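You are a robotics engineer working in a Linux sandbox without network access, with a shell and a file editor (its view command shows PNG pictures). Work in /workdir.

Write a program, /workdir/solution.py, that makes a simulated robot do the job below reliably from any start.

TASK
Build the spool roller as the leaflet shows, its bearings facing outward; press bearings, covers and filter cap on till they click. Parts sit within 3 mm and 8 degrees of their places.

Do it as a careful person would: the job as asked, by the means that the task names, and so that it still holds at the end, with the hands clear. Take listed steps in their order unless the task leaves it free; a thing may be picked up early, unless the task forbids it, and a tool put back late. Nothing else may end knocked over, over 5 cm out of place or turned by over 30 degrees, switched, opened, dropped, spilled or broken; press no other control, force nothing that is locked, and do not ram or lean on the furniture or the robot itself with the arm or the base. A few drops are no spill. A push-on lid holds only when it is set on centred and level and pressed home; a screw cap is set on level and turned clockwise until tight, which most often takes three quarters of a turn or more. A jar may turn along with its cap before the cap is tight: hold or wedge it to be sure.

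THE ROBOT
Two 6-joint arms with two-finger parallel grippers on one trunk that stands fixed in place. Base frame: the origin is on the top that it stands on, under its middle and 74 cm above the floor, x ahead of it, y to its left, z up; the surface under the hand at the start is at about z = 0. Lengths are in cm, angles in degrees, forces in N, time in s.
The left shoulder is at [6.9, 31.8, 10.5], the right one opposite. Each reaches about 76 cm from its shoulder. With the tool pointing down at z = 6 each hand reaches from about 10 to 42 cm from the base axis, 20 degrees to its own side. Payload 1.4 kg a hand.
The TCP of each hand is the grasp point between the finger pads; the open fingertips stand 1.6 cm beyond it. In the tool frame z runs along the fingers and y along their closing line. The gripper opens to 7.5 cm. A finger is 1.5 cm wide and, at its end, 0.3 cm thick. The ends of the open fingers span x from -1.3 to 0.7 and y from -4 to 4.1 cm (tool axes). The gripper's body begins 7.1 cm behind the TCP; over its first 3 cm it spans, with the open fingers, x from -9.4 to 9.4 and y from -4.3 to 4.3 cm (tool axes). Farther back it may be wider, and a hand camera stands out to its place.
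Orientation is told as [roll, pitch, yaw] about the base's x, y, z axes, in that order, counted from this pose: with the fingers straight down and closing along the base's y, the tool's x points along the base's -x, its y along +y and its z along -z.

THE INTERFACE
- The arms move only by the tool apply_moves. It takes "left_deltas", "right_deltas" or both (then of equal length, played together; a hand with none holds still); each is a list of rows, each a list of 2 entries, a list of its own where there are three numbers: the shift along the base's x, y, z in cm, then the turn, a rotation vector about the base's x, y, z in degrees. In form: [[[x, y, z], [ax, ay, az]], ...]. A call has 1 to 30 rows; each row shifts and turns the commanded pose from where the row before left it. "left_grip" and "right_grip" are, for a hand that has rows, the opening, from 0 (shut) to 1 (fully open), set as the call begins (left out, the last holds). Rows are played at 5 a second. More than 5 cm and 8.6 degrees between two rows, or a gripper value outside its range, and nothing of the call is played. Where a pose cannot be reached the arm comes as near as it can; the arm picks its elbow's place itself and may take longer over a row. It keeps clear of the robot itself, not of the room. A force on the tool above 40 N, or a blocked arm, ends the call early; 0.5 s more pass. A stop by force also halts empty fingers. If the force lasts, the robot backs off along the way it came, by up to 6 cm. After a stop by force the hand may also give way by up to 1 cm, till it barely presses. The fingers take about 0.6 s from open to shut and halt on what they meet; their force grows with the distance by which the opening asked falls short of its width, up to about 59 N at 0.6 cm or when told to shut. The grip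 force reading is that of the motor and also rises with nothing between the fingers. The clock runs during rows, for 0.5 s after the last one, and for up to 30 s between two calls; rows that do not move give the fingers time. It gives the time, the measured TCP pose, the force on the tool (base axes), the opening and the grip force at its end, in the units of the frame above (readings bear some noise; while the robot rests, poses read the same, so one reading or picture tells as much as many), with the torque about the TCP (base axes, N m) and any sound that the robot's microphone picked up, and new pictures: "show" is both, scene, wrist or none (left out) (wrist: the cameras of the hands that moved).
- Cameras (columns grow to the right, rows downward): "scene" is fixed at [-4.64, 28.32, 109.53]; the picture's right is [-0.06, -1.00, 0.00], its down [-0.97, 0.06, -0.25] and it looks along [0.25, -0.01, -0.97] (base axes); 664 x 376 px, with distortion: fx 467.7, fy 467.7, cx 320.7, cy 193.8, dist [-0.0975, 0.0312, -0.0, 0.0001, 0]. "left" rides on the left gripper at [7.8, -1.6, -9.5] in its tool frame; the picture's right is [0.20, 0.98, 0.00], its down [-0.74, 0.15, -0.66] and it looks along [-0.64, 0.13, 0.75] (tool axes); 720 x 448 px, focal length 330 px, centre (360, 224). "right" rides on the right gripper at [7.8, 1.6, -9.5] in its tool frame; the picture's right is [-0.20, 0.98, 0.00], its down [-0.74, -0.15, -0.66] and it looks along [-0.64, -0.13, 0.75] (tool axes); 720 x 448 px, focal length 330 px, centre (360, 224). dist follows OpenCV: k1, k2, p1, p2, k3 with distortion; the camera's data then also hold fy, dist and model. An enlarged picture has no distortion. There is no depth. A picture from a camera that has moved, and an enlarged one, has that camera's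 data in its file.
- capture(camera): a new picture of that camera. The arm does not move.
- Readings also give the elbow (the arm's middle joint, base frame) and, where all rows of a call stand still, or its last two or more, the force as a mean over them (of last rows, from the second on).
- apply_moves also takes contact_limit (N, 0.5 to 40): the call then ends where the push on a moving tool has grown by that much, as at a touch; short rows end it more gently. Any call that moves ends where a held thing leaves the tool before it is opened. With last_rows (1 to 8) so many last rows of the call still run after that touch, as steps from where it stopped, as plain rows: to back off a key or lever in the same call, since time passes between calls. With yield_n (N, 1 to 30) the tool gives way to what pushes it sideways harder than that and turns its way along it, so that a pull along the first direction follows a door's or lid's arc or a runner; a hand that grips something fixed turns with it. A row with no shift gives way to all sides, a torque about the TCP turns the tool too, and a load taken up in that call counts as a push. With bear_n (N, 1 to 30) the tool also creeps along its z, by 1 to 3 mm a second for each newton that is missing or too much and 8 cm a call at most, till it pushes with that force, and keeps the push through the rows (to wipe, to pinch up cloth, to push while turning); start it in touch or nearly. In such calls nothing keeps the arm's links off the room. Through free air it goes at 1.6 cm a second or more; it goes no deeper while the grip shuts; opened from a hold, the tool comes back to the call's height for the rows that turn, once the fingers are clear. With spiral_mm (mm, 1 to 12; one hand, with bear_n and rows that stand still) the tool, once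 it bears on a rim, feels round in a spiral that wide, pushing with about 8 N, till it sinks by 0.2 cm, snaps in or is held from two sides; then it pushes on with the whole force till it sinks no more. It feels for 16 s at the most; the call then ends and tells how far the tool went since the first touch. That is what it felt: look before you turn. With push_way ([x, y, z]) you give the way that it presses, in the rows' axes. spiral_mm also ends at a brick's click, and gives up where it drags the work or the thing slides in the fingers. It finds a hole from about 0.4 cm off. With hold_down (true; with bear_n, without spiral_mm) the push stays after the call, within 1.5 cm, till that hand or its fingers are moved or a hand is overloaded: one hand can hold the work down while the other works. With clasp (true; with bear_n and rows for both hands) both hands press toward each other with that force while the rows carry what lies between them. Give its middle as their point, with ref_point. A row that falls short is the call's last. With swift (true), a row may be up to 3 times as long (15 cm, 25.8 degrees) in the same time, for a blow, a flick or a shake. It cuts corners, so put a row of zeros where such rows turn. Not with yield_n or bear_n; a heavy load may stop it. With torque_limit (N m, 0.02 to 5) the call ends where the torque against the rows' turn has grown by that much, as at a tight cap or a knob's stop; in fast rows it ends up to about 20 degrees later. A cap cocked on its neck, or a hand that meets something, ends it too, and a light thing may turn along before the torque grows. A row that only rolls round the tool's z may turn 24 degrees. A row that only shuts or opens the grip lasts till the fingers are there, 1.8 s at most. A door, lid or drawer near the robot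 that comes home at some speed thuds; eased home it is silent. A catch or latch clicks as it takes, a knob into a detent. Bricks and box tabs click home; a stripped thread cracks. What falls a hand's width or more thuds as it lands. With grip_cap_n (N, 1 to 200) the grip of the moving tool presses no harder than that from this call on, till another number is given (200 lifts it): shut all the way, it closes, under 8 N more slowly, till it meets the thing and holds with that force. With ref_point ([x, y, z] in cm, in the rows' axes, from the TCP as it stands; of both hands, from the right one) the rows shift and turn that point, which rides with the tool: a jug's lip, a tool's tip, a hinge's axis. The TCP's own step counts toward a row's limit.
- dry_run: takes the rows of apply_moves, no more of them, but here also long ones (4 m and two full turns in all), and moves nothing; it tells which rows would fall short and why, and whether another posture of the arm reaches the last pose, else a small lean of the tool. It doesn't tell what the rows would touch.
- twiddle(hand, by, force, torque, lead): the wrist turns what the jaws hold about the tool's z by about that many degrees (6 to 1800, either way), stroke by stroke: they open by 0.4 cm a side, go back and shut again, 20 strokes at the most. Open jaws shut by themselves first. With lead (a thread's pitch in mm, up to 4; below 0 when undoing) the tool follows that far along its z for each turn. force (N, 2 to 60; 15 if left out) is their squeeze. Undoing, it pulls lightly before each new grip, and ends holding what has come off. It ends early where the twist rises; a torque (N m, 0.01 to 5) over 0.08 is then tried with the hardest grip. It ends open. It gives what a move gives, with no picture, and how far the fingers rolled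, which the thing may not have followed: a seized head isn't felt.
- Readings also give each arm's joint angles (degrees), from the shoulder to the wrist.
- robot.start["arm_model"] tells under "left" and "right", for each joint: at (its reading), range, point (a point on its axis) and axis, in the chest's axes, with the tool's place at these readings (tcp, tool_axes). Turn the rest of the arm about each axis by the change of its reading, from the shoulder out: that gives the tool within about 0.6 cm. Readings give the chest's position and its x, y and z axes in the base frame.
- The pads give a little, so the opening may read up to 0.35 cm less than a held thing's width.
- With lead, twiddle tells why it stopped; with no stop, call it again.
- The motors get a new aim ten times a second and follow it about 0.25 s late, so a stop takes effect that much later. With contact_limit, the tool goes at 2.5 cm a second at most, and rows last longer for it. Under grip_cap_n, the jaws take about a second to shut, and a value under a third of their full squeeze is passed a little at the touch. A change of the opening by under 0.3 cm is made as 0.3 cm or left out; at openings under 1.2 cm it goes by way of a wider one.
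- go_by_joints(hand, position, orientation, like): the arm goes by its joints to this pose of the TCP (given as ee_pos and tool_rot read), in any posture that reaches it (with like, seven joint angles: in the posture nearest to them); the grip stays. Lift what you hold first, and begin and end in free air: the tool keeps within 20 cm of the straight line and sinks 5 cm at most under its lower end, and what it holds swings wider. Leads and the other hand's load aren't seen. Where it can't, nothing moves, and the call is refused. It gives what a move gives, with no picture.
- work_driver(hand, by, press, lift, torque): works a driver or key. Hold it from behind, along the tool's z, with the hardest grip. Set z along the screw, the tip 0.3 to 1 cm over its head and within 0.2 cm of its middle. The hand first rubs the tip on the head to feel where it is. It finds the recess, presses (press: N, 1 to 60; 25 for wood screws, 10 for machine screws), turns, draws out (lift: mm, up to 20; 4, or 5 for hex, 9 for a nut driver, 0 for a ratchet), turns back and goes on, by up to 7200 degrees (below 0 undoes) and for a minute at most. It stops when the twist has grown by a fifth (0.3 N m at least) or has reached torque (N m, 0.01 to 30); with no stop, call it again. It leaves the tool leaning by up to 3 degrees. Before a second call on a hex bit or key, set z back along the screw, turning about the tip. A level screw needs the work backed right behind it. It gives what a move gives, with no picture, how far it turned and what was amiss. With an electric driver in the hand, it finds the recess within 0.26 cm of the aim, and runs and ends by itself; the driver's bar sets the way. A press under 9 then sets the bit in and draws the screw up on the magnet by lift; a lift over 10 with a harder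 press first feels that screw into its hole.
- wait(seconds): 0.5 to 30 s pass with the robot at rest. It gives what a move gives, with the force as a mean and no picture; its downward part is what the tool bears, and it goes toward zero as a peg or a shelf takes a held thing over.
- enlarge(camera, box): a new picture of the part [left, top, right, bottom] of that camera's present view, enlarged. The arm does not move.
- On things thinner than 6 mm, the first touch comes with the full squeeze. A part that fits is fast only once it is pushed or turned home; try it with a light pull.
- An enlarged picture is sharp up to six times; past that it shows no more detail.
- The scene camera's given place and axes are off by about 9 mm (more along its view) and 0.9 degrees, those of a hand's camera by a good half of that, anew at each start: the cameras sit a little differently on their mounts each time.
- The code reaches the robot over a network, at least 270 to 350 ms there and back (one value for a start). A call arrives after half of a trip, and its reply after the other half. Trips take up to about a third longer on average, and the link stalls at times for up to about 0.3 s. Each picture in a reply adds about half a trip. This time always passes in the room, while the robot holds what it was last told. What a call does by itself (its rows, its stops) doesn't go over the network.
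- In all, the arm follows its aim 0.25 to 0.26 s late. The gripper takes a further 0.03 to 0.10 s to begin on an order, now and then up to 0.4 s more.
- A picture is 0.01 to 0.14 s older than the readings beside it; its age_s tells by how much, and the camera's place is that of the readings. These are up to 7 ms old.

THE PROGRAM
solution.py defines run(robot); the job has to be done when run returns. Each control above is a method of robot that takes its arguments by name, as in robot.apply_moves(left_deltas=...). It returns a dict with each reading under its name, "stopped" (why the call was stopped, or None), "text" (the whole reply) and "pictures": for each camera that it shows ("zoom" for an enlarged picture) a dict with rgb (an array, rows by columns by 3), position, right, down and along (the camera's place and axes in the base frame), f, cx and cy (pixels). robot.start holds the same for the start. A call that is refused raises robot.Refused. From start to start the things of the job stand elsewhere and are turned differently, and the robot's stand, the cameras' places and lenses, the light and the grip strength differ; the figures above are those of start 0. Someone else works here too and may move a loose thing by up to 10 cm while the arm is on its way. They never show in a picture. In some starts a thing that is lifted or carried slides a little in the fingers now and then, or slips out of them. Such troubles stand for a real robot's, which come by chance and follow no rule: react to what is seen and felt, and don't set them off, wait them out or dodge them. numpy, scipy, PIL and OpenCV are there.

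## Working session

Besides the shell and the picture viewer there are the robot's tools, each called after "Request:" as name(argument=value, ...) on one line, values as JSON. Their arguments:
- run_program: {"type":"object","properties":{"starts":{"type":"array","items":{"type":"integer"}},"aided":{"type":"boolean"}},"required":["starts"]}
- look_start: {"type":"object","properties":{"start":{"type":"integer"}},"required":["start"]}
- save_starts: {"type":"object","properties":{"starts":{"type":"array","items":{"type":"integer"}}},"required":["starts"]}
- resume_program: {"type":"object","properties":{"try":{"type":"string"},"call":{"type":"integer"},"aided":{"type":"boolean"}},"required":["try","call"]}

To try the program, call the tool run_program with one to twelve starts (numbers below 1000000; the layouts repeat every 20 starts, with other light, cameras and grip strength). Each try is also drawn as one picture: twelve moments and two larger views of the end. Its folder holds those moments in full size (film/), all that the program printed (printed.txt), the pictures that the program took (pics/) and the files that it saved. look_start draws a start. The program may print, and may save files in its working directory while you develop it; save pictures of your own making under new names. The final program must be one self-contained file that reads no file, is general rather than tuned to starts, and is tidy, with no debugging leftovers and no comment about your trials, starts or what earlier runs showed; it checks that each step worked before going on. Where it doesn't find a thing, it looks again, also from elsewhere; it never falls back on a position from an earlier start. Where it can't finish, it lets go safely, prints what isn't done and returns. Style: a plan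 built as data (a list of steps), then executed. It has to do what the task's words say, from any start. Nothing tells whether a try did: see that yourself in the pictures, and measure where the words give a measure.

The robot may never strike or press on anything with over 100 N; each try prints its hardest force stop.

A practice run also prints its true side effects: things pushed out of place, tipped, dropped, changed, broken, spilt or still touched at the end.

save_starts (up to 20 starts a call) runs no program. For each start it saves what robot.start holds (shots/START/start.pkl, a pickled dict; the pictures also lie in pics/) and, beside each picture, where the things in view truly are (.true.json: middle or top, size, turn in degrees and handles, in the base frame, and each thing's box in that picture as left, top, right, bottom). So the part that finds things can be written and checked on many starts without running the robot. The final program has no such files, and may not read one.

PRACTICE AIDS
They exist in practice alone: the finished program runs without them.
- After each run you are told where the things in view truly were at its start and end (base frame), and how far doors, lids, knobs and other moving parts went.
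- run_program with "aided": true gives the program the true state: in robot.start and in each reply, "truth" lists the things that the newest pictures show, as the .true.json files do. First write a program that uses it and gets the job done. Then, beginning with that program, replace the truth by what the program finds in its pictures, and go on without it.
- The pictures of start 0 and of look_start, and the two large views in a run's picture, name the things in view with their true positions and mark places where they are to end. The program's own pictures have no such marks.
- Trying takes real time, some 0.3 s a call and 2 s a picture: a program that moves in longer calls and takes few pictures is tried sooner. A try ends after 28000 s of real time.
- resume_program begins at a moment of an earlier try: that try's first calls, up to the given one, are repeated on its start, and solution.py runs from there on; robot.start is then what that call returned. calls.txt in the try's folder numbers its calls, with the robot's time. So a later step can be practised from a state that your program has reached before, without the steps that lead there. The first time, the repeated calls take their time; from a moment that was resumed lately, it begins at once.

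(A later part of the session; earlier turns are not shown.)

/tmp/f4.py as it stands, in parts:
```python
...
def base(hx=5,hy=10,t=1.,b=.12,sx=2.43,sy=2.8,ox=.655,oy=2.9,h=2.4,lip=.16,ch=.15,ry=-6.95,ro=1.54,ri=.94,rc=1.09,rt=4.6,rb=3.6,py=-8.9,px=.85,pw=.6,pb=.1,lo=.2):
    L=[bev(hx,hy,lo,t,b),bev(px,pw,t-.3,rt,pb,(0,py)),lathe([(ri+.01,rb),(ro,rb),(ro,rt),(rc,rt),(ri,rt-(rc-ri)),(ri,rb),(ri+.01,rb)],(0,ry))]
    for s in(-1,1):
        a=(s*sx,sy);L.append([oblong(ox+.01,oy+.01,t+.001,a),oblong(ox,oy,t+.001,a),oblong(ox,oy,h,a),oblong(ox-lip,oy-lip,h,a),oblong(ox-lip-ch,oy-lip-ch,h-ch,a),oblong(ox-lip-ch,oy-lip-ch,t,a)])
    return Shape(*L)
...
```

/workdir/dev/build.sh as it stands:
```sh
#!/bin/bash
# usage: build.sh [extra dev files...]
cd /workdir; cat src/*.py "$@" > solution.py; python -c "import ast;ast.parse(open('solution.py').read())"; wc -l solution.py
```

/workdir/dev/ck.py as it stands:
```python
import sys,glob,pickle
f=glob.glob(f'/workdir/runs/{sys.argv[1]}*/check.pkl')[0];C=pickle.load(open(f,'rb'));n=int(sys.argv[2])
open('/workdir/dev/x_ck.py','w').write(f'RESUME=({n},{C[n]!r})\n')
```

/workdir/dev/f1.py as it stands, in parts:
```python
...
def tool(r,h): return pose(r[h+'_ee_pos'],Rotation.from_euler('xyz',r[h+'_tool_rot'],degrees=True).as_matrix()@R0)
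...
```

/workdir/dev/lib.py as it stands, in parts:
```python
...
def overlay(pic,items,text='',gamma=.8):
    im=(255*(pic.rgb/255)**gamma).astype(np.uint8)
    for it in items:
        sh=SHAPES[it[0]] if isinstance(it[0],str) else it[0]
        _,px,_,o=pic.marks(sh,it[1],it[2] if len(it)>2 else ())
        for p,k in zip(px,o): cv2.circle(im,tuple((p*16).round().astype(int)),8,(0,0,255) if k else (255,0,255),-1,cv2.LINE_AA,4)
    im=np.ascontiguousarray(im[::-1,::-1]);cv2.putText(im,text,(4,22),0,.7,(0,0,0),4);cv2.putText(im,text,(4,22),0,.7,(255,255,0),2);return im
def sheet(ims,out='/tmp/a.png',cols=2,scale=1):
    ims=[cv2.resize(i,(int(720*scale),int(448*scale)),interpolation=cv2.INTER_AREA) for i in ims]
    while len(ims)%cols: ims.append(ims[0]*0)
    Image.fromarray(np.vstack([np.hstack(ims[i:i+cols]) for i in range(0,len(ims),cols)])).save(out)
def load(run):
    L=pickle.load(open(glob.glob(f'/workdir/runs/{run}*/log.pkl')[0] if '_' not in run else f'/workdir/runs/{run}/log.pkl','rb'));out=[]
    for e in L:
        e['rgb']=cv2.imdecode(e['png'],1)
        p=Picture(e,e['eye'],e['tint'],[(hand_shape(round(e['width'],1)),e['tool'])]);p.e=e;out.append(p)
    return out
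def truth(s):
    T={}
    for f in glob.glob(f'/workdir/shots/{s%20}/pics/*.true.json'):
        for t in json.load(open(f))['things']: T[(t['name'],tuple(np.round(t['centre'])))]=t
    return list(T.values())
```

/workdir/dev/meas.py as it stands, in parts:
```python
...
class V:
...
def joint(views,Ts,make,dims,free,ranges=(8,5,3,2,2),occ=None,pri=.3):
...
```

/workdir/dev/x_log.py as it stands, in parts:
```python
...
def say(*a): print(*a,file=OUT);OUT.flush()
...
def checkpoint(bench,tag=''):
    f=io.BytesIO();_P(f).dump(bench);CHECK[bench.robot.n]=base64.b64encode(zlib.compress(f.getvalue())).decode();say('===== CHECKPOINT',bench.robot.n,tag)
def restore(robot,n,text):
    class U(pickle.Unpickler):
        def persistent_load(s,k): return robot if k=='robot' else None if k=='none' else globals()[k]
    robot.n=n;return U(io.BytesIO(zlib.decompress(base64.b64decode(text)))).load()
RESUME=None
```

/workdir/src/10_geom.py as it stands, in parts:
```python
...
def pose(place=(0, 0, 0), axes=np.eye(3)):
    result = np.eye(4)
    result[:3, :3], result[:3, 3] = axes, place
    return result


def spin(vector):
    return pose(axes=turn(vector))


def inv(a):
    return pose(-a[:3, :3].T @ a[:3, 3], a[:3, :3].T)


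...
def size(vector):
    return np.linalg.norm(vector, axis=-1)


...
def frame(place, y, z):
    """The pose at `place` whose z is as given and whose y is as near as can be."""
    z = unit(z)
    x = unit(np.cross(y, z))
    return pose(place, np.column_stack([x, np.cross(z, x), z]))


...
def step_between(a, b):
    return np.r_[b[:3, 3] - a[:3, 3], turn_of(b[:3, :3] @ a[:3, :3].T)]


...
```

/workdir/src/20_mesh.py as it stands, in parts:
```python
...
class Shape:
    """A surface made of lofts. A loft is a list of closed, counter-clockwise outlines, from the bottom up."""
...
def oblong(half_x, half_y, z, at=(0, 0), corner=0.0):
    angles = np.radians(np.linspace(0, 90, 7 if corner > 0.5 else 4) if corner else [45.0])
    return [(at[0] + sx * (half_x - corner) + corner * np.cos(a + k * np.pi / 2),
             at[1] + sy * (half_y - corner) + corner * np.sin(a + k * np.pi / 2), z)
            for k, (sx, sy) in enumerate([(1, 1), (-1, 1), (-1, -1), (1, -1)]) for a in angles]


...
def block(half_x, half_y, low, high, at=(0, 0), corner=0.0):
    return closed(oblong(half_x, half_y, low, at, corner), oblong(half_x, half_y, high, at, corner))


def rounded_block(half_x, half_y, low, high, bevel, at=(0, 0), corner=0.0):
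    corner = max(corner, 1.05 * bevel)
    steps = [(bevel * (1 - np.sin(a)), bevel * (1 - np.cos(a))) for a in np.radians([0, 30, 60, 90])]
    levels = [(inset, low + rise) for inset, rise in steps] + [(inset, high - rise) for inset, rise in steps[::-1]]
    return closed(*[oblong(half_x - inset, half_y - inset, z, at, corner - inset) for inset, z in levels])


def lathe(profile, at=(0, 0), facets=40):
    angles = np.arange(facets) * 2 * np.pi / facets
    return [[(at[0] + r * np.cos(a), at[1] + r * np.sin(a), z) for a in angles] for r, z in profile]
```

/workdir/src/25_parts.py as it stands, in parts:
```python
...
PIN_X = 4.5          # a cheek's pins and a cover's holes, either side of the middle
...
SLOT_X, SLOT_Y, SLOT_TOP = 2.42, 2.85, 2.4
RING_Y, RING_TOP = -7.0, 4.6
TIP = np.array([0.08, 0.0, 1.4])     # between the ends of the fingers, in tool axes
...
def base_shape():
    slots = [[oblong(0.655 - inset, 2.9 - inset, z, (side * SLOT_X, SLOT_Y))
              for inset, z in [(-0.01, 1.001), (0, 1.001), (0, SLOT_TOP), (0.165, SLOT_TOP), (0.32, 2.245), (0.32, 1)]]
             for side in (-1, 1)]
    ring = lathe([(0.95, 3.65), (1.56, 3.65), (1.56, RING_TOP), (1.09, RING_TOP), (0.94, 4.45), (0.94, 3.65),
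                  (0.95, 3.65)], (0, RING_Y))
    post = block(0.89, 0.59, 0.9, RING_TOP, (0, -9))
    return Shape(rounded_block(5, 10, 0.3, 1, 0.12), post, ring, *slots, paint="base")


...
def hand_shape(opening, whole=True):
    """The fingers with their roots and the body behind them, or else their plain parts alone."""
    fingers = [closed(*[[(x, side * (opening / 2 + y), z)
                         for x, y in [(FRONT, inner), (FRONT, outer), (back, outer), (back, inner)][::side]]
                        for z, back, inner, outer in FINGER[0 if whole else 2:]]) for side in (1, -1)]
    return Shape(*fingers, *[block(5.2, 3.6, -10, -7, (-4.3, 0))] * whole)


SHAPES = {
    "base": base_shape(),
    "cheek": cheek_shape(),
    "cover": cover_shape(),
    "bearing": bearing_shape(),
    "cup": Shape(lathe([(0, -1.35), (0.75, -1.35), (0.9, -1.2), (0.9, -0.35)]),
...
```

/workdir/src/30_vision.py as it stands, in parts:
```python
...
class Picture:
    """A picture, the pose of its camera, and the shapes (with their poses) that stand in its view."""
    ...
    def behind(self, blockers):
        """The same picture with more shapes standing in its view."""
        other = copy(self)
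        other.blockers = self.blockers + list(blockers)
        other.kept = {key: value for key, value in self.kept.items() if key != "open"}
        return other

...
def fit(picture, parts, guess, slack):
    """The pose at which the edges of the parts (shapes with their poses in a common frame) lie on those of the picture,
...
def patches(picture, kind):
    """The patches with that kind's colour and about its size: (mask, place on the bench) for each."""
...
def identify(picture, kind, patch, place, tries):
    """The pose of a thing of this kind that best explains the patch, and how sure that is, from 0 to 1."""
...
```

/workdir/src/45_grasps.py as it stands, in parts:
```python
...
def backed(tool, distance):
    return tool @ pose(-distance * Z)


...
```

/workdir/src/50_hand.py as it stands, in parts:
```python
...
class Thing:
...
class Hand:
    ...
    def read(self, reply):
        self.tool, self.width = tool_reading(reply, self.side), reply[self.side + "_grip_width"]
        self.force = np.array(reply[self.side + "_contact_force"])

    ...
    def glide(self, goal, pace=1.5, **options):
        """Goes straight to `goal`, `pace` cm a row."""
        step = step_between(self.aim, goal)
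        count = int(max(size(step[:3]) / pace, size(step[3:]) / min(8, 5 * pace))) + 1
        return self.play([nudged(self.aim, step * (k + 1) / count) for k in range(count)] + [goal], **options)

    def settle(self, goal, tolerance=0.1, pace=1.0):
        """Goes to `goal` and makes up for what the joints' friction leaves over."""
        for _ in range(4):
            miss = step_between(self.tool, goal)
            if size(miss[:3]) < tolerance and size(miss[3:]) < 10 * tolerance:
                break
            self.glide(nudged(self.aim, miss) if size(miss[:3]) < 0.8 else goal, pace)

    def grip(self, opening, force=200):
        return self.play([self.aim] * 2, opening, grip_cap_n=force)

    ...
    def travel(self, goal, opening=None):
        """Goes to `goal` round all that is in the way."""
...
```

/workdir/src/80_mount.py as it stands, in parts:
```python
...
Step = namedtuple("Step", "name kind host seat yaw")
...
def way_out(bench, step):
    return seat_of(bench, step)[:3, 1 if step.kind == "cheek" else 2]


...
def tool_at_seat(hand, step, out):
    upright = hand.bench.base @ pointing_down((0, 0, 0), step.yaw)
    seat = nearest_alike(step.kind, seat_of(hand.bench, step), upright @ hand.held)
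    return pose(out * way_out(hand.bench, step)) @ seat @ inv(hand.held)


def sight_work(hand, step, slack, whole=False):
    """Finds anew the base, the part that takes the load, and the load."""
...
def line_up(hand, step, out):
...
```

View /tmp/a.png

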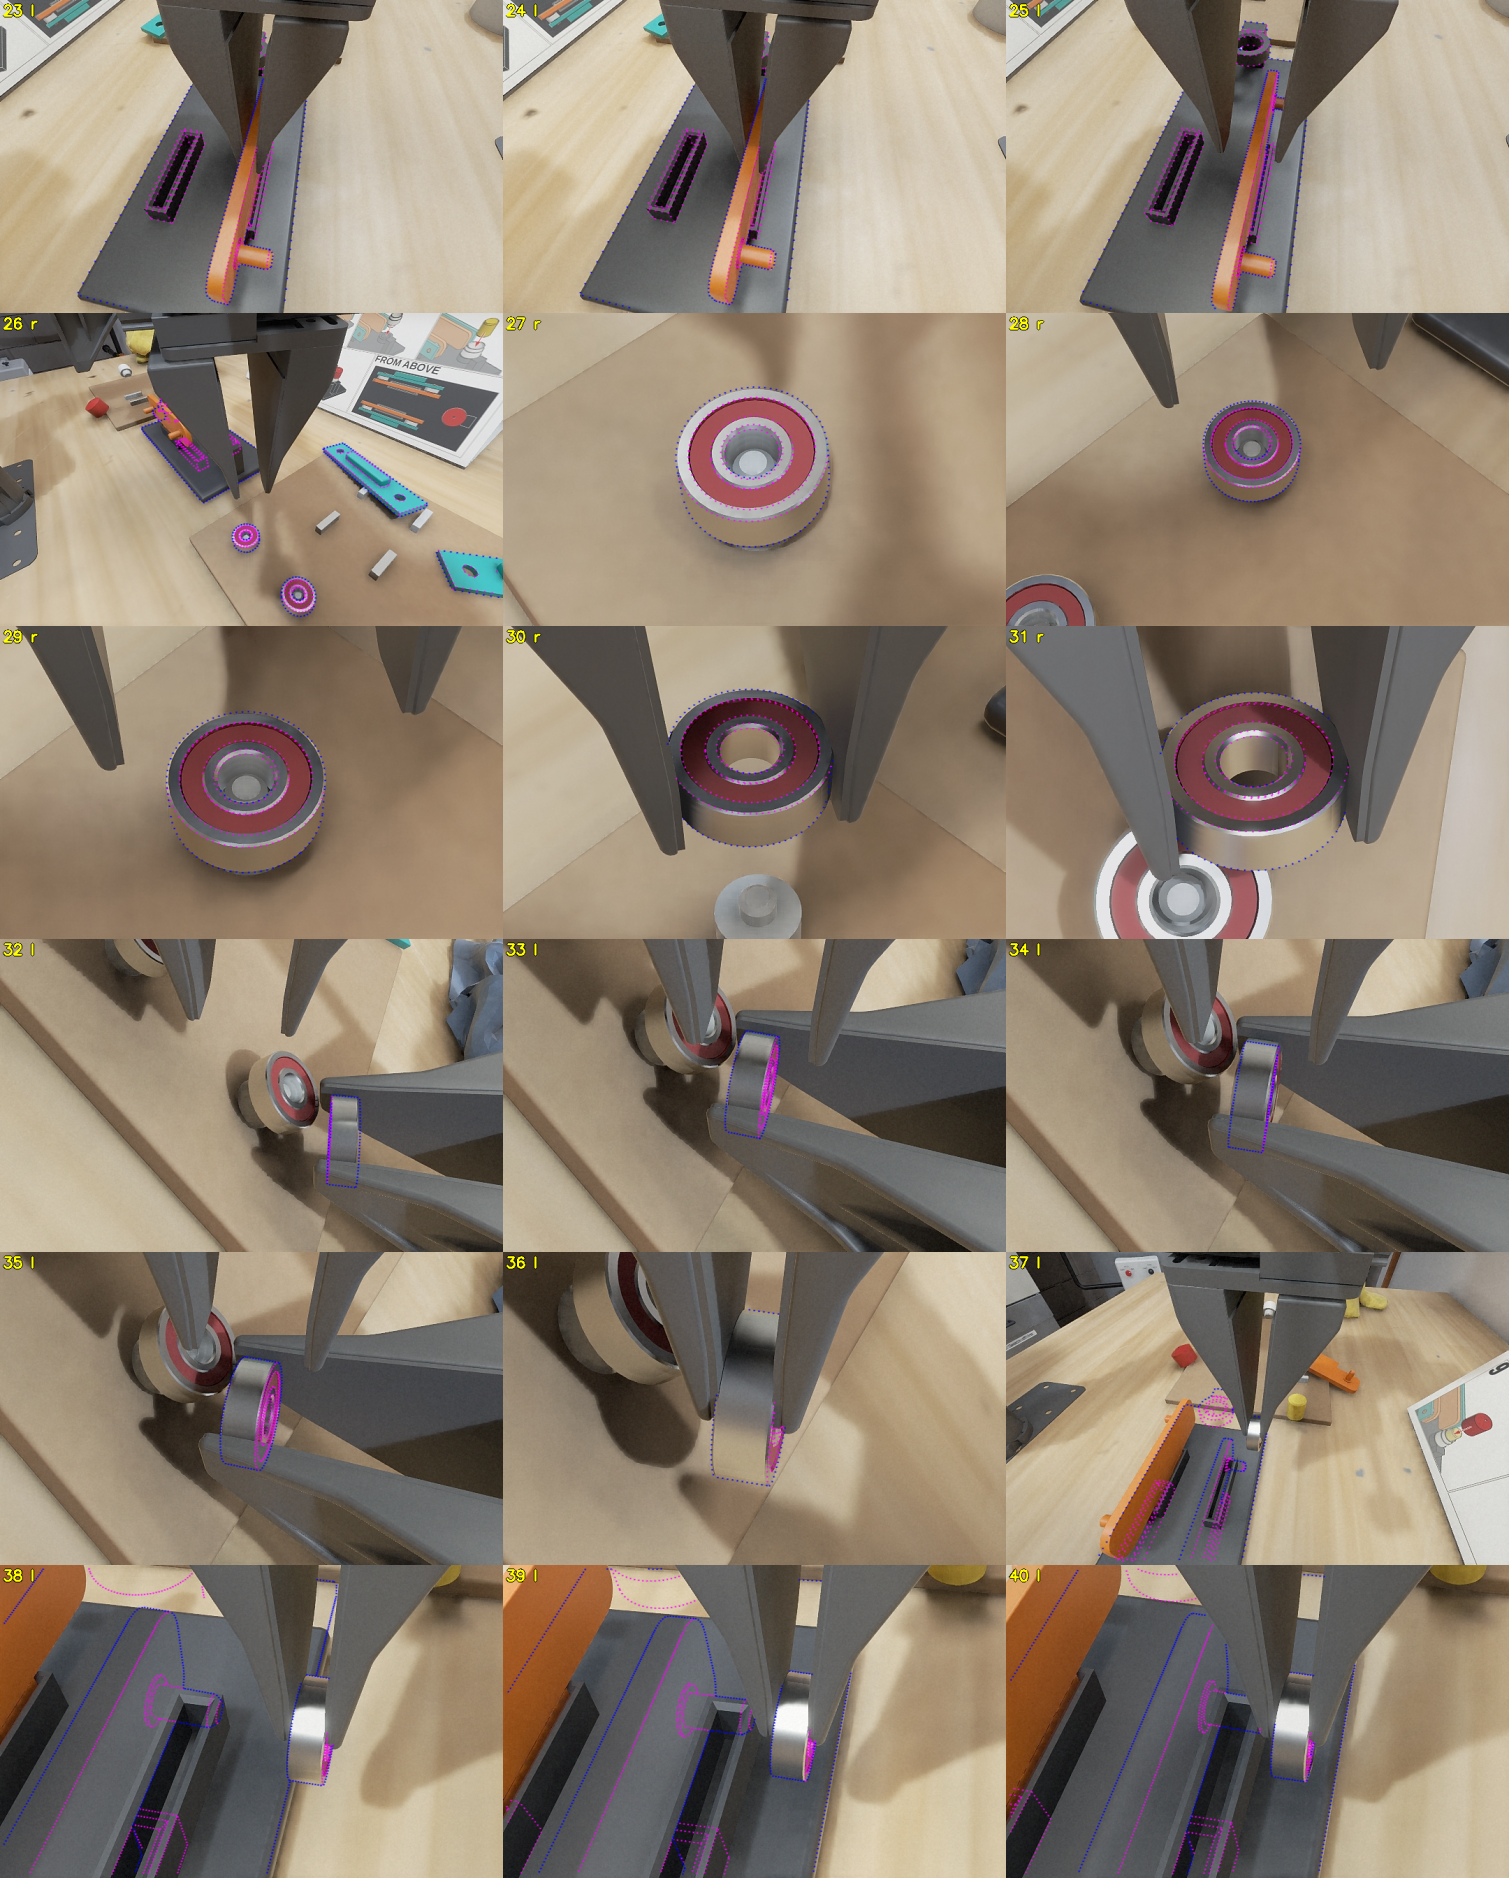

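```bash
cd /workdir && python - <<'E'
exec(open('dev/lib.py').read())
seen=set()
for s in (9,0,3):
  for t in truth(s):
    if (t['name'],tuple(t.get('size',[]))) not in seen and 'short' not in t['name'] and 'shirt' not in t['name']:
        seen.add((t['name'],tuple(t.get('size',[]))));print({k:v for k,v in t.items() if k!='box'})
E
ls runs/012_start9 runs/012_start9/pics | head -20; cat dev/meas.py | head -60
```

```text
{'name': 'roller cheek', 'centre': [26.0, 47.5, 2.6], 'size': [12.4, 4.9, 2.0], 'yaw': -90.0, 'tilt': 0, 'foot_top_z': [1.6, 3.7]}
{'name': 'filter cup', 'centre': [29.9, 66.3, 1.4], 'size': [2.8, 2.8, 2.7], 'yaw': 112.0, 'tilt': 60, 'foot_top_z': [-0.7, 3.5]}
{'name': 'felt plug', 'centre': [36.6, 39.3, 2.1], 'size': [2.0, 2.0, 2.5], 'yaw': -58.0, 'tilt': 0, 'foot_top_z': [0.8, 3.3]}
{'name': 'skate bearing', 'centre': [24.3, 9.0, 2.0], 'size': [2.2, 2.2, 0.7], 'yaw': -90.0, 'tilt': 0, 'foot_top_z': [1.6, 2.3]}
{'name': 'bearing cover', 'centre': [38.1, -6.5, 1.5], 'size': [12.0, 2.8, 1.3], 'yaw': 131.0, 'tilt': 0, 'foot_top_z': [0.8, 2.1]}
{'name': 'filter cap', 'centre': [20.0, 47.5, 1.7], 'size': [3.1, 3.1, 2.4], 'yaw': 169.0, 'tilt': 25, 'foot_top_z': [-0.1, 3.6]}
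{'name': 'roller base', 'centre': [28.8, 26.0, 2.3], 'size': [20.0, 10.0, 4.6], 'yaw': -90.0, 'tilt': 0, 'foot_top_z': [0.0, 4.6]}
{'name': 'roller leaflet', 'centre': [59.1, 22.0, 13.3], 'size': [42.0, 19.3, 26.5], 'yaw': -91.0, 'tilt': 0, 'foot_top_z': [0.0, 26.5]}
{'name': 'cheek board', 'centre': [30.8, 51.5, 0.8], 'size': [25.0, 20.0, 1.6], 'yaw': -90.0, 'tilt': 0, 'foot_top_z': [0.0, 1.6]}
{'name': 'bearing board', 'centre': [30.8, 0.5, 1.0], 'size': [25.0, 20.0, 2.0], 'yaw': -90.0, 'tilt': 0, 'foot_top_z': [0.0, 2.0]}
runs/012_start9:
calls.txt
check.pkl
film
film.png
log.pkl
log.txt
pics
printed.txt
solution.py

runs/012_start9/pics:
000_left.json
000_left.png
000_right.json
000_right.png
000_scene.json
000_scene.png
002_zoom.json
002_zoom.png
exec(open('/workdir/src/10_geom.py').read());exec(open('/workdir/src/20_mesh.py').read())
import pickle,json
from scipy.optimize import least_squares
from PIL import Image
np.set_printoptions(precision=3,suppress=True,linewidth=170)
class V:
    def __init__(s,pic):
        s.rgb=np.asarray(pic['rgb']);s.f=pic['f'];s.c=np.array([pic['cx'],pic['cy']])-0.5
        s.T=pose(pic['position'],Rotation.from_matrix(np.column_stack([pic['right'],pic['down'],pic['along']])).as_matrix())
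        s.img=cv2.GaussianBlur(np.sqrt(s.rgb.astype(np.float32)+4)*16,(0,0),0.8)
    def px(s,P): return P[...,:2]/P[...,2:]*s.f+s.c
    def ray(s,uv): return np.c_[(np.array(uv,float)-s.c)/s.f,np.ones(len(uv))]
def load(path):
    j=json.load(open(path+'.json'));j['rgb']=np.array(Image.open(path+'.png').convert('RGB'));return V(j)
def marks(v,sh,T,sp=4,occ=()):
    eye=inv(T)[:3,3];e,t,o=sh.edge_marks(eye,sp/v.f);P,D=sh.on_edges(e,t);C=apply(T,P);uv=v.px(C)
    k=(uv>4).all(1)&(uv<np.array(v.rgb.shape[1::-1])-5).all(1)&(C[:,2]>1)
    e,t,P,D,C,uv=e[k],t[k],P[k],D[k],C[k],uv[k]
    k=~sh.hides(eye,P)
    for s2,T2 in occ: k&=~s2.hides(inv(T2)[:3,3],apply(inv(T2),C))
    d=unit(v.px(apply(T,P+D*.01))-uv)
    return e[k],t[k],uv[k],np.c_[-d[k,1],d[k,0]]
def search(v,uv,n,rng):
    s=np.arange(-rng-1,rng+1.01,.5);tg=np.c_[n[:,1],-n[:,0]];pr=0
    for k in(-1.5,0,1.5):
        g=(uv[:,None]+n[:,None]*s[None,:,None]+k*tg[:,None]).astype(np.float32)
        pr=pr+cv2.remap(v.img,g[...,0],g[...,1],cv2.INTER_CUBIC,borderMode=cv2.BORDER_REPLICATE)/3
    G=size(pr[:,2:]-pr[:,:-2]);s=s[1:-1]
    pk=(G[:,1:-1]>=G[:,2:])&(G[:,1:-1]>G[:,:-2])
    sc=pk*np.sqrt(G[:,1:-1])*np.exp(-.5*(s[1:-1]/(rng*.5))**2)
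    j=sc.argmax(1)+1;i=np.arange(len(uv));a,b,c=G[i,j-1],G[i,j],G[i,j+1]
    off=s[j]+.5*.5*(a-c)/np.minimum(a-2*b+c,-1e-6)
    w=np.clip((b-1.2)/4,0,1)*(sc.max(1)>0)
    return uv+n*np.clip(off,-rng,rng)[:,None],w
def joint(views,Ts,make,dims,free,ranges=(8,5,3,2,2),occ=None,pri=.3):
    dims=dict(dims);d0=dict(dims);Ts=list(Ts)
    for rng in ranges:
        sh=make(**dims);obs=[]
        for i,(v,T) in enumerate(zip(views,Ts)):
            e,t,uv,n=marks(v,sh,T,occ=occ[i] if occ else ());q,w=search(v,uv,n,rng)
            P=sh.on_edges(e,t)[0]
            dP=np.array([(make(**{**dims,k:dims[k]+1e-3}).on_edges(e,t)[0]-P)/1e-3 for k in free]).reshape(len(free),len(P),3)
            obs.append((P,dP,q,n,w))
        nf=len(free)
        def res(x):
            r=[(x[:nf]+np.array([dims[k]-d0[k] for k in free]))/pri]
            for i,(P,dP,q,n,w) in enumerate(obs):
                T=nudged(Ts[i],x[nf+6*i:nf+6*i+6])
                r.append(((views[i].px(apply(T,P+np.tensordot(x[:nf],dP,1)))-q)*n).sum(1)*w)
            return np.concatenate(r)
        o=least_squares(res,np.zeros(nf+6*len(Ts)),loss='cauchy',f_scale=rng/5,x_scale='jac',max_nfev=40)
        for i,k in enumerate(free): dims[k]+=o.x[i]
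        Ts=[nudged(T,o.x[nf+6*i:nf+6*i+6]) for i,T in enumerate(Ts)]
    print('med res',np.median(np.abs(o.fun[o.fun!=0])).round(2),{k:round(float(dims[k]),3) for k in free})
    return dims,Ts
def draw(views,shs,Ts,out,cols=2,scale=1):
    ims=[]
    for v,sh,T in zip(views,shs,Ts):
        im=cv2.resize((255*(v.rgb/255)**.7).astype(np.uint8),None,fx=scale,fy=scale,interpolation=cv2.INTER_CUBIC)
        for p in marks(v,sh,T,3)[2]: cv2.circle(im,tuple((((p+.5)*scale-.5)*16).round().astype(int)),8,(0,0,255),-1,cv2.LINE_AA,4)
```

View /workdir/runs/012_start9/film.png

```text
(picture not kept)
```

```bash
cd /workdir && cat > dev/cal.py <<'E'
exec(open('/workdir/dev/meas.py').read());exec(open('/workdir/dev/lib.py').read())
def view(p):
    return V(dict(rgb=p.rgb,f=p.focal,cx=p.centre[0]+.5,cy=p.centre[1]+.5,position=p.eye[:3,3],right=p.eye[:3,0],down=p.eye[:3,1],along=p.eye[:3,2]))
def cal(items,make,dims,free,**k):
    vs=[view(p) for p,_,_ in items];Ts=[inv(p.eye)@w for p,w,_ in items]
    occ=[[(s,inv(p.eye)@a) for s,a in p.blockers+list(o)] for p,_,o in items]
    d,Ts=joint(vs,Ts,make,dims,free,occ=occ,**k)
    return d,[p.eye@T for (p,_,_),T in zip(items,Ts)]
E
cat > /tmp/c1.py <<'E'
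exec(open('/workdir/dev/cal.py').read())
P=load('012_start9');B=[(SHAPES['base'],pose())]
fin=lambda p,k:[w for kk,w in p.e.get('final',[]) if kk==k][-1]
seat=frame((-2.4,2.8,4.3),Z,-X)
items=[]
for n in range(2,9):
    try: items.append((P[n],fin(P[n],'base'),[]))
    except IndexError: pass
for n in (22,23,25): items.append((P[n],fin(P[n],'base'),[(SHAPES['cheek'],fin(P[n],'cheek'))]))
A=B+[(SHAPES['cheek'],seat)]
for n in (26,37):
    g=pose((29,26+2*(n==26),0))
    w,m=max((fit(P[n],A,g,(1.2,4)) for _ in range(3)),key=lambda r:r[1]);print(n,m,w[:3,3]);items.append((P[n],w,[(SHAPES['cheek'],w@seat)]))
for s in (1,7,8,12):
    for p in load('007_start%d'%s):
        if p.focal<340:
            for patch,place in patches(p,'base'):
                w,sure=identify(p,'base',patch,place,1)
                if sure>.5: items.append((p,w,[]))
print(len(items))
def make(hx,hy,top,low,bev,sx,sy,ox,oy,h,lip,ch,ry,ro,ri,rc,rz,rt,py,px,pw):
    slots=[[oblong(ox-i,oy-i,z,(s*sx,sy)) for i,z in [(-.01,top+.001),(0,top+.001),(0,h),(lip,h),(lip+ch,h-ch),(lip+ch,top)]] for s in (-1,1)]
    ring=lathe([(ri+.01,rz),(ro,rz),(ro,rt),(rc,rt),(ri,rt-rc+ri),(ri,rz),(ri+.01,rz)],(0,ry))
    return Shape(rounded_block(hx,hy,low,top,bev),block(px,pw,.9,rt,(0,py)),ring,*slots)
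D=dict(hx=5,hy=10,top=1,low=.3,bev=.12,sx=2.4,sy=2.8,ox=.655,oy=2.88,h=2.4,lip=.165,ch=.155,ry=-6.9,ro=1.55,ri=.94,rc=1.09,rz=3.62,rt=4.6,py=-8.9,px=.89,pw=.59)
pickle.dump([(p.e,w,[(0,a) for _,a in o]) for p,w,o in items],open('/tmp/items.pkl','wb'))
d,W=cal(items,make,D,[k for k in D if k not in('sy','ry','top')],ranges=(6,4,3,2,2))
d,W=cal(items,make,D,[k for k in D if k not in('hy','top')],ranges=(6,4,3,2,2))
E
time python /tmp/c1.py
```

```text
26 0.8602409068363553 [28.61 28.18  1.36]
37 0.8597595091721767 [29.47 25.96 -0.19]
22
med res 0.18 {'hx': 4.887, 'hy': 9.901, 'low': 0.331, 'bev': 0.043, 'sx': 2.365, 'ox': 0.566, 'oy': 2.761, 'h': 2.319, 'lip': 0.229, 'ch': 0.001, 'ro': 1.539, 'ri': 0.923, 'rc': 1.068, 'rz': 3.682, 'rt': 4.631, 'py': -8.891, 'px': 0.866, 'pw': 0.55}Traceback (most recent call last):
  File "/tmp/c1.py", line 28, in <module>
    d,W=cal(items,make,D,[k for k in D if k not in('hy','top')],ranges=(6,4,3,2,2))
        ~~~^^^^^^^^^^^^^^^^^^^^^^^^^^^^^^^^^^^^^^^^^^^^^^^^^^^^^^^^^^^^^^^^^^^^^^^^
  File "<string>", line 7, in cal
  File "<string>", line 38, in joint
  File "/tmp/c1.py", line 24, in make
    return Shape(rounded_block(hx,hy,low,top,bev),block(px,pw,.9,rt,(0,py)),ring,*slots)
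  File "/workdir/src/20_mesh.py", line 9, in __init__
    a = np.array(loft, float)
ValueError: setting an array element with a sequence. The requested array has an inhomogeneous shape after 1 dimensions. The detected shape was (10,) + inhomogeneous part.

real	0m37.969s
user	1m6.254s
sys	0m0.900s
```

```bash
cd /workdir && cat > /tmp/c2.py <<'E'
exec(open('/workdir/dev/cal.py').read())
src=open('/tmp/c1.py').read();exec(src[src.index('def make'):src.index('pickle.dump')])
items=[]
for e,w,o in pickle.load(open('/tmp/items.pkl','rb')):
    p=Picture(e,e['eye'],e['tint'],[(hand_shape(round(e['width'],1)),e['tool'])]);items.append((p,w,[(SHAPES['cheek'],a) for _,a in o]))
P=load('012_start9');seat=frame((-2.4,2.8,4.3),Z,-X);A=[(SHAPES['base'],pose()),(SHAPES['cheek'],seat)]
for n in (38,40):
    w,m=max((fit(P[n],A,[i for i in items if i[2]][-1][1],(.4,2)) for _ in range(3)),key=lambda r:r[1]);print(m)
    items.append((P[n],w,[(SHAPES['cheek'],w@seat),(SHAPES['bearing'],P[n].e['final'][-1][1])]))
d,W=cal(items,make,D,[k for k in D if k not in('sy','ry','top','bev','lip','ch')],ranges=(8,5,3,2,2))
sh=make(**d);k=[i for i,it in enumerate(items) if it[2]]
sheet([overlay(items[i][0],[(sh,W[i],[(s,inv(W[i])@a) for s,a in items[i][2]])],'',.55) for i in (k[2],k[4],-2,-1)],cols=2)
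E
time python /tmp/c2.py
```

```text
0.681681972545936
0.748483921499369
med res 0.2 {'hx': 4.94, 'hy': 9.934, 'low': 0.281, 'sx': 2.352, 'ox': 0.64, 'oy': 2.833, 'h': 2.389, 'ro': 1.55, 'ri': 0.925, 'rc': 1.048, 'rz': 3.631, 'rt': 4.568, 'py': -8.906, 'px': 0.878, 'pw': 0.554}
real	0m27.377s
user	0m45.534s
sys	0m0.608s
```

View /tmp/a.png

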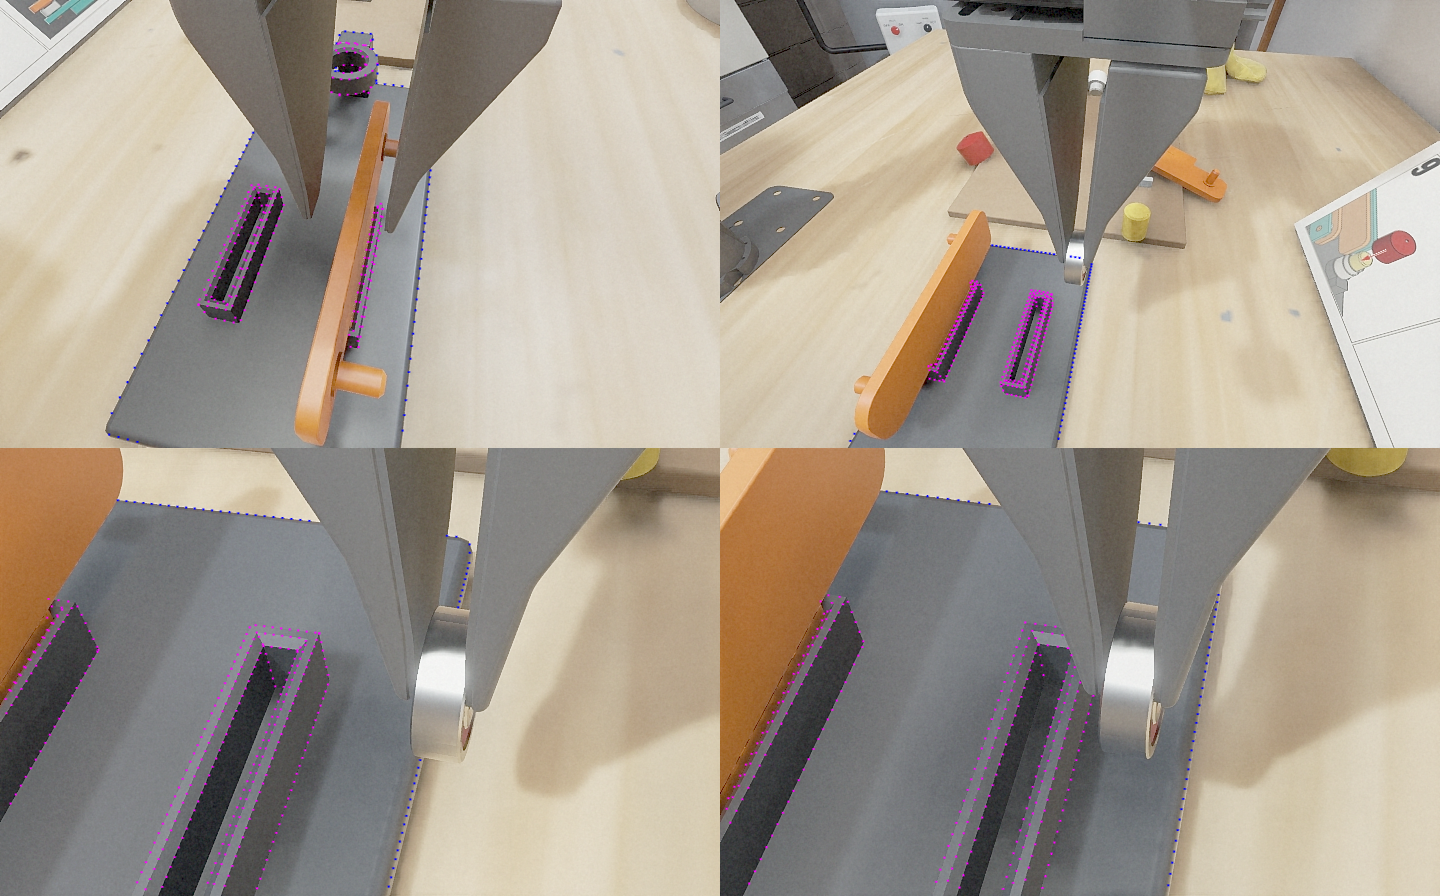

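```bash
cd /workdir && sed -i 's/^SLOT_X, SLOT_Y, SLOT_TOP = .*/SLOT_X, SLOT_Y, SLOT_TOP = 2.4, 2.8, 2.4/; s/^RING_Y, RING_TOP = .*/RING_Y, RING_TOP = -6.9, 4.6/' src/25_parts.py && cat > /tmp/c3.py <<'E'
src=open('/tmp/c2.py').read();exec(src[:src.index('d,W=cal')])
for g in (1.0,2.2):
    def view(p):
        v=V(dict(rgb=p.rgb,f=p.focal,cx=p.centre[0]+.5,cy=p.centre[1]+.5,position=p.eye[:3,3],right=p.eye[:3,0],down=p.eye[:3,1],along=p.eye[:3,2]))
        v.img=cv2.GaussianBlur(((p.rgb/100)**g*100/g).astype(np.float32),(0,0),.8);return v
    d,W=cal(items,make,D,[k for k in D if k not in('sy','ry','top','bev','lip','ch')],ranges=(8,5,3,2,2))
p=P[25];print(p.rgb[150,270:300,1]);print(P[38].rgb[385:400,450,1])
E
time python /tmp/c3.py
```

```text
0.7253407277889286
0.7684569692372746
med res 0.2 {'hx': 4.942, 'hy': 9.931, 'low': 0.28, 'sx': 2.353, 'ox': 0.64, 'oy': 2.835, 'h': 2.39, 'ro': 1.548, 'ri': 0.932, 'rc': 1.082, 'rz': 3.625, 'rt': 4.585, 'py': -8.906, 'px': 0.879, 'pw': 0.551}
med res 0.17 {'hx': 4.946, 'hy': 9.934, 'low': 0.272, 'sx': 2.353, 'ox': 0.64, 'oy': 2.837, 'h': 2.392, 'ro': 1.548, 'ri': 0.936, 'rc': 1.084, 'rz': 3.619, 'rt': 4.588, 'py': -8.84, 'px': 0.879, 'pw': 0.62}
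[169. 170. 167. 168. 169. 168. 167. 165. 163. 163. 161. 161. 159. 160. 158. 160. 157. 154. 150. 152. 154. 152. 151. 148. 150. 151. 149. 151. 148. 147.]
[153. 154. 152. 149. 149. 158. 155. 153. 152. 152. 152. 149. 151. 146. 146.]
real	0m42.954s
user	1m13.672s
sys	0m0.732s
```

```bash
cd /workdir && cat > /tmp/c4.py <<'E'
src=open('/tmp/c2.py').read();exec(src[:src.index('d,W=cal')])
D.update({'hx': 4.942, 'hy': 9.931, 'low': 0.28, 'sx': 2.353, 'ox': 0.64, 'oy': 2.835, 'h': 2.39, 'ro': 1.548, 'ri': 0.932, 'rc': 1.082, 'rz': 3.625, 'rt': 4.585, 'py': -8.906, 'px': 0.879, 'pw': 0.551})
b=make(**D);b.paint='base'
for i in [i for i,it in enumerate(items) if it[2]][1:]:
    p,w,o=items[i]
    w,m=fit(p.behind(o),[(b,pose())],w,(.2,1));c,m2=fit(p.behind([(b,w)]),[(SHAPES['cheek'],pose())],w@seat,(.3,2))
    r=inv(w)@c;print(i,'%.2f %.2f'%(m,m2),r[:3,3],step_between(seat,r)[3:],'eye',(inv(w)@p.eye)[:3,3])
E
time python /tmp/c4.py
```

```text
0.7253407277889286
0.7684569692372746
5 0.96 0.82 [-2.38  2.78  4.3 ] [ 0.21  1.35 -0.1 ] eye [-4.    9.88 14.99]
6 0.94 0.89 [-2.37  2.8   4.19] [ 0.32 -0.4  -0.02] eye [-3.93  9.87 16.66]
7 0.95 0.81 [-2.37  2.71  4.32] [ 0.04  0.15 -0.05] eye [-10.09 -26.33  18.39]
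8 0.91 0.88 [-2.35  2.79  4.24] [0.24 0.46 0.01] eye [ 6.63 -5.37 19.83]
22 0.95 0.97 [-2.35  2.74  4.32] [ 0.88 -0.56 -0.76] eye [ 7.76 -4.47 15.06]
23 0.93 0.94 [-2.36  2.8   4.24] [ 0.95  0.65 -0.55] eye [ 5.88 -4.39 15.53]
real	0m2.179s
user	0m3.474s
sys	0m0.280s
```

```bash
cd /workdir && python - <<'E'
p='src/25_parts.py';s=open(p).read()
s=s.replace('= 2.4, 2.8, 2.4','= 2.355, 2.8, 2.39').replace('-6.9, 4.6','-6.9, 4.59')
s=s.replace('oblong(0.655 - inset, 2.9 - inset','oblong(0.64 - inset, 2.835 - inset').replace('(0.32, 2.245)','(0.32, 2.235)')
s=s.replace('''[(0.95, 3.65), (1.56, 3.65), (1.56, RING_TOP), (1.09, RING_TOP), (0.94, 4.45), (0.94, 3.65),
                  (0.95, 3.65)]''','''[(0.94, 3.62), (1.55, 3.62), (1.55, RING_TOP), (1.08, RING_TOP), (0.93, 4.44), (0.93, 3.62),
                  (0.94, 3.62)]''')
s=s.replace('block(0.89, 0.59, 0.9, RING_TOP, (0, -9))','block(0.88, 0.56, 0.9, RING_TOP, (0, -8.9))').replace('rounded_block(5, 10, 0.3, 1, 0.12)','rounded_block(4.94, 9.93, 0.28, 1, 0.12)')
open(p,'w').write(s)
p='src/50_hand.py';s=open(p).read()
s=s.replace('''        for _ in range(4):
            miss = step_between(self.tool, goal)''','''        for attempt in range(4):
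            miss = step_between(self.tool, goal)''').replace('if size(miss[:3]) < 0.8 else goal, pace)','if attempt or size(miss[:3]) < 0.8 else goal, pace)')
open(p,'w').write(s)
E
cat > dev/x_t4.py <<'E'
def true(robot,name):
    r=robot.capture(camera='left');say('TRUE',[(t['name'],t['centre'],t['tilt'],t['yaw']) for t in r['truth'] if name in t['name']] if isinstance(r['truth'],list) else r['truth'])
@logged
def run(robot):
    b=restore(robot,*RESUME);L=b.hands['left']
    b.base=pose((29,25.2,0.2));b.fitted['near cheek'].where=frame((-SLOT_X,SLOT_Y,4.28),Z,-X)
    st=Step('b1','bearing','near cheek',pose((PIN_X,0,0.7)),-90)
    L.travel(pose(4*Z)@tool_at_seat(L,st,2.5))
    sight_work(L,st,(1.2,4),True)
    L.settle(tool_at_seat(L,st,2.5),.3)
    sight_work(L,st,(.3,2))
    line_up(L,st,1.7)
    checkpoint(b,'lined up');true(robot,'')
    L.glide(pose(-1.0*way_out(b,st))@L.aim,0.15)
    sight_work(L,st,(.25,2));say('MISS',step_between(L.tool,tool_at_seat(L,st,0.7)))
    checkpoint(b,'hung');true(robot,'bear')
    b.fitted['b1']=Thing('bearing',inv(b.base)@L.tool@L.held);L.load=None
    L.grip(1.25);L.glide(backed(L.aim,2.2),.5);L.grip(3.0)
    sight_work(L,st,(.25,2))
    c=lambda y:b.base@b.fitted['near cheek'].where@frame((PIN_X,y,0.65),Z,-Y)@(spin(180*Z) if (b.base@b.fitted['near cheek'].where)[:3,2]@L.tool[:3,1]<0 else pose())@pose(-TIP)
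    L.settle(c(2.3));L.settle(c(.55))
    sight_work(L,st,(.25,2));L.settle(c(.55),.05)
    checkpoint(b,'astride')
    L.grip(0,35)
    sight_work(L,st,(.25,2));true(robot,'bear')
    L.grip(0,200)
    sight_work(L,st,(.25,2));true(robot,'bear')
    L.grip(3);L.glide(backed(L.aim,2.5),.5)
    sight_work(L,st,(.25,2))
    checkpoint(b,'done')
E
python dev/ck.py 012 111; dev/build.sh dev/x_log.py dev/x_ck.py dev/x_t4.py
```

```text
1355 solution.py
```

Request:
resume_program(try="012_start9", call=111, aided=true)

```text
start 9: the program ran to its end; ended at 237 s after 23 calls; force stops 0; side effects: sr bearing0 is still touched; picture: runs/013_start9/film.png
truly, at the start (base frame, cm): roller cheek middle [26.0, 47.5, 2.6], turned -90.0 degrees; roller cheek middle [39.4, 49.2, 2.3], turned 160.0 degrees; filter cup middle [29.9, 66.3, 1.4], turned 112.0 degrees; felt plug middle [36.6, 39.3, 2.1], turned -58.0 degrees; skate bearing middle [24.3, 9.0, 2.0], turned -90.0 degrees; skate bearing middle [24.3, 3.3, 2.0], turned -90.0 degrees; bearing cover middle [38.1, -6.5, 1.5], turned 131.0 degrees; skate bearing middle [24.3, -2.4, 2.0], turned -90.0 degrees; skate bearing middle [24.3, -8.1, 2.0], turned -90.0 degrees; bearing cover middle [38.7, 7.4, 2.1], turned 68.0 degrees; filter cap middle [20.0, 47.5, 1.7], turned 169.0 degrees; blue shorts middle [43.9, -27.2, 3.2], its own corners (two of the hem, then the upper outer ends) [[39.9, -32.0, 0.1], [50.9, -30.1, 0.1], [52.6, -32.3, 2.6], [39.6, -36.3, 0.5]], the middle of its top edge [52.4, -28.0, 4.5], 19% lying open; roller base middle [28.8, 26.0, 2.3], turned -90.0 degrees; roller leaflet middle [59.1, 22.0, 13.3], turned -91.0 degrees; cheek board middle [30.8, 51.5, 0.8],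 turned -90.0 degrees; bearing board middle [30.8, 0.5, 1.0], turned -90.0 degrees
truly, at the end (base frame, cm): roller cheek middle [25.7, 28.8, 3.5], turned -90.0 degrees; roller cheek middle [39.4, 49.2, 2.3], turned 160.0 degrees; filter cup middle [29.9, 66.3, 1.4], turned 112.0 degrees; felt plug middle [36.6, 39.3, 2.1], turned -58.0 degrees; skate bearing middle [24.2, 24.2, 4.3], turned -89.0 degrees; skate bearing middle [24.3, 3.4, 2.0], turned -90.0 degrees; bearing cover middle [38.1, -6.5, 1.5], turned 130.0 degrees; skate bearing middle [24.3, -2.3, 2.0], turned -90.0 degrees; skate bearing middle [24.3, -7.9, 2.0], turned -88.0 degrees; bearing cover middle [38.8, 7.4, 2.1], turned 68.0 degrees; filter cap middle [20.0, 47.5, 1.7], turned 169.0 degrees; roller base middle [28.8, 26.0, 2.3], turned -90.0 degrees; bearing board middle [30.8, 0.6, 1.0], turned -90.0 degrees; blue shorts middle [43.9, -27.2, 3.2], its own corners (two of the hem, then the upper outer ends) [[39.9, -32.0, 0.1], [50.9, -30.1, 0.1], [52.6, -32.3, 2.6], [39.6, -36.3, 0.5]], the middle of its top edge [52.4, -28.0, 4.5], 19% lying open; cheek board middle [30.8, 51.5, 0.8], turned -90.0 degrees; roller leaflet middle [59.1, 22.0, 13.3], turned -91.0 degrees
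Traceback (most recent call last):
  File "solution.py", line 1294, in run
    try: f(Spy(robot))
         ~^^^^^^^^^^^^
  File "solution.py", line 1338, in run
    checkpoint(b,'lined up');true(robot,'')
                             ~~~~^^^^^^^^^^
  File "solution.py", line 1327, in true
    r=robot.capture(camera='left');say('TRUE',[(t['name'],t['centre'],t['tilt'],t['yaw']) for t in r['truth'] if name in t['name']] if isinstance(r['truth'],list) else r['truth'])
                                                                      ~^^^^^^^^
KeyError: 'tilt'
```

```bash
cd /workdir && cat > dev/tl.sh <<'E'
#!/bin/bash
# tl.sh RUN [from-pattern]
f=$(ls -d /workdir/runs/$1*/ | tail -1)log.txt
sed -n "/${2:-.}/,\$p" $f | sed "s/  */ /g; s/ () {}//; s/{'grip_cap_n': \([0-9]*\)}/cap\1/; s/\[ /[/g; s/ \]/]/g; s/\b0\././g" | cut -c1-${3:-200}
E
chmod +x dev/tl.sh; dev/tl.sh 013 | head -40; sed -i "s/t\['tilt'\],t\['yaw'\]/t.get('tilt'),t.get('yaw')/; s/true(robot,'')/true(robot,'bear')/" dev/x_t4.py;  dev/build.sh dev/x_log.py dev/x_ck.py dev/x_t4.py
```

```text
 #113 t215 l 32 (None,) {} [23.52 23.2 10.03] err [.08 -.27 -.16] F [1.5 -1.1 .3] w .67 28.6 
 pic 0 left f 330
 fit bas+che match .92 at [28.55 24.92 .16] moved [-.45 -.28 -.04 -3.28 -.77 1.29]
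 #115 t217 l 5 [22.99 23.48 6.1] err [.04 .07 -.07] F [.5 -.9 .3] w .67 28.9 
 pic 1 left f 909
 fit bas+che match .76 at [28.63 24.91 .08] moved [.08 -.01 -.08 -1.04 -.27 -.42]
 fit che match .85 at [26.2 27.96 4.01] moved [.04 -.03 -.09 -.88 .07 -.47]
 in base near cheek [-2.31 2.78 4.19] [68.33 -69.94 -69.01]
 fit bea match .85 at [23. 23.42 4.27] moved [-.01 -.01 -.12 .04 -.76 .16]
 #117 t219 l 2 [23.83 23.74 6.07] err [-.01 .2 -.15] F [-1.7 .1 -1.9] w .67 28.6 
 #118 t220 l 2 [23.91 23.63 6.07] err [.07 .28 -.29] F [.2 .3 -.3] w .67 29.0 
 #119 t222 l 2 [23.88 23.52 6.23] err [.11 .26 -.28] F [-.6 1. -.4] w .67 28.4 
 pic 2 left f 940
 fit bas+che match .73 at [28.52 24.92 .04] moved [-.11 .01 -.05 .44 2.51 -.08]
 fit che match .87 at [26.3 27.91 4.03] moved [.03 -.03 -.06 -.37 .04 -.17]
 in base near cheek [-2.29 2.75 4.13] [67.94 -70.19 -68.9]
 fit bea match .91 at [23.87 23.42 4.37] moved [-.01 -.02 -.03 .1 .55 -.72]
 MISS [.13 . .13 -.06 2.26 .5]
 #121 t224 l 2 [23.98 23.32 6.37] err [.09 .06 -.27] F [-.7 .3 .1] w .67 28.3 
 #122 t225 l 2 [23.94 23.53 6.39] err [.02 .06 -.24] F [-1. .1 -.9] w .67 28.7 
 #123 t226 l 2 [24.07 23.48 6.34] err [.09 .02 -.26] F [.8 -.2 -.1] w .67 27.8 
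 #124 t227 l 2 [24.02 23.47 6.34] err [.1 -.04 -.28] F [-.2 -.8 -.2] w .67 28.8 
 pic 3 left f 940
 fit bas+che match .77 at [28.63 24.93 .01] moved [.11 .01 -.03 -.58 -2.6 .23]
 fit che match .87 at [26.2 27.96 3.9] moved [-.02 .01 .04 .31 .08 .12]
 in base near cheek [-2.3 2.76 4.17] [68.17 -69.91 -69.08]
 fit bea match .91 at [23.94 23.36 4.48] moved [. -. -. .06 -. .51]
 MISS [-.19 .11 -.19 -.18 -2.65 -.21]
 #126 t229 l 2 [23.75 23.62 6.23] err [.02 .01 -.2] F [2.2 -.6 1.3] w .67 29.0 
 #127 t231 l 2 [23.73 23.64 6.19] err [-.07 .07 -.17] F [.2 -.1 -.6] w .67 28.7 
 #128 t232 l 2 [23.91 23.53 6.13] err [.01 .02 -.19] F [.2 .1 -.4] w .67 29.1 
 #129 t233 l 2 [23.91 23.58 6.14] err [.09 .03 -.21] F [-.1 -.7 -.1] w .67 29.2 
 pic 4 left f 940
 fit bas+che match .72 at [28.59 25.14 .28] moved [-.04 .21 .27 .32 1.35 -.12]
 fit che match .87 at [26.32 27.96 4.1] moved [.06 -.19 -.14 .54 .6 .15]
 in base near cheek [-2.24 2.58 4.01] [68.24 -69.07 -69.61]
 fit bea match .86 at [23.92 23.45 4.26] moved [-. -.01 -.02 -.05 .05 -.7]
 MISS [.11 .03 .24 -.95 2.13 .93]
 #131 t235 l 2 [23.98 23.71 6.36] err [.05 .12 -.23] F [-.4 -.2 -.1] w .67 28.8 
 #132 t236 l 2 [24.06 23.63 6.39] err [.08 .14 -.22] F [-.7 .7 -2.2] w .67 28.6 
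1355 solution.py
```

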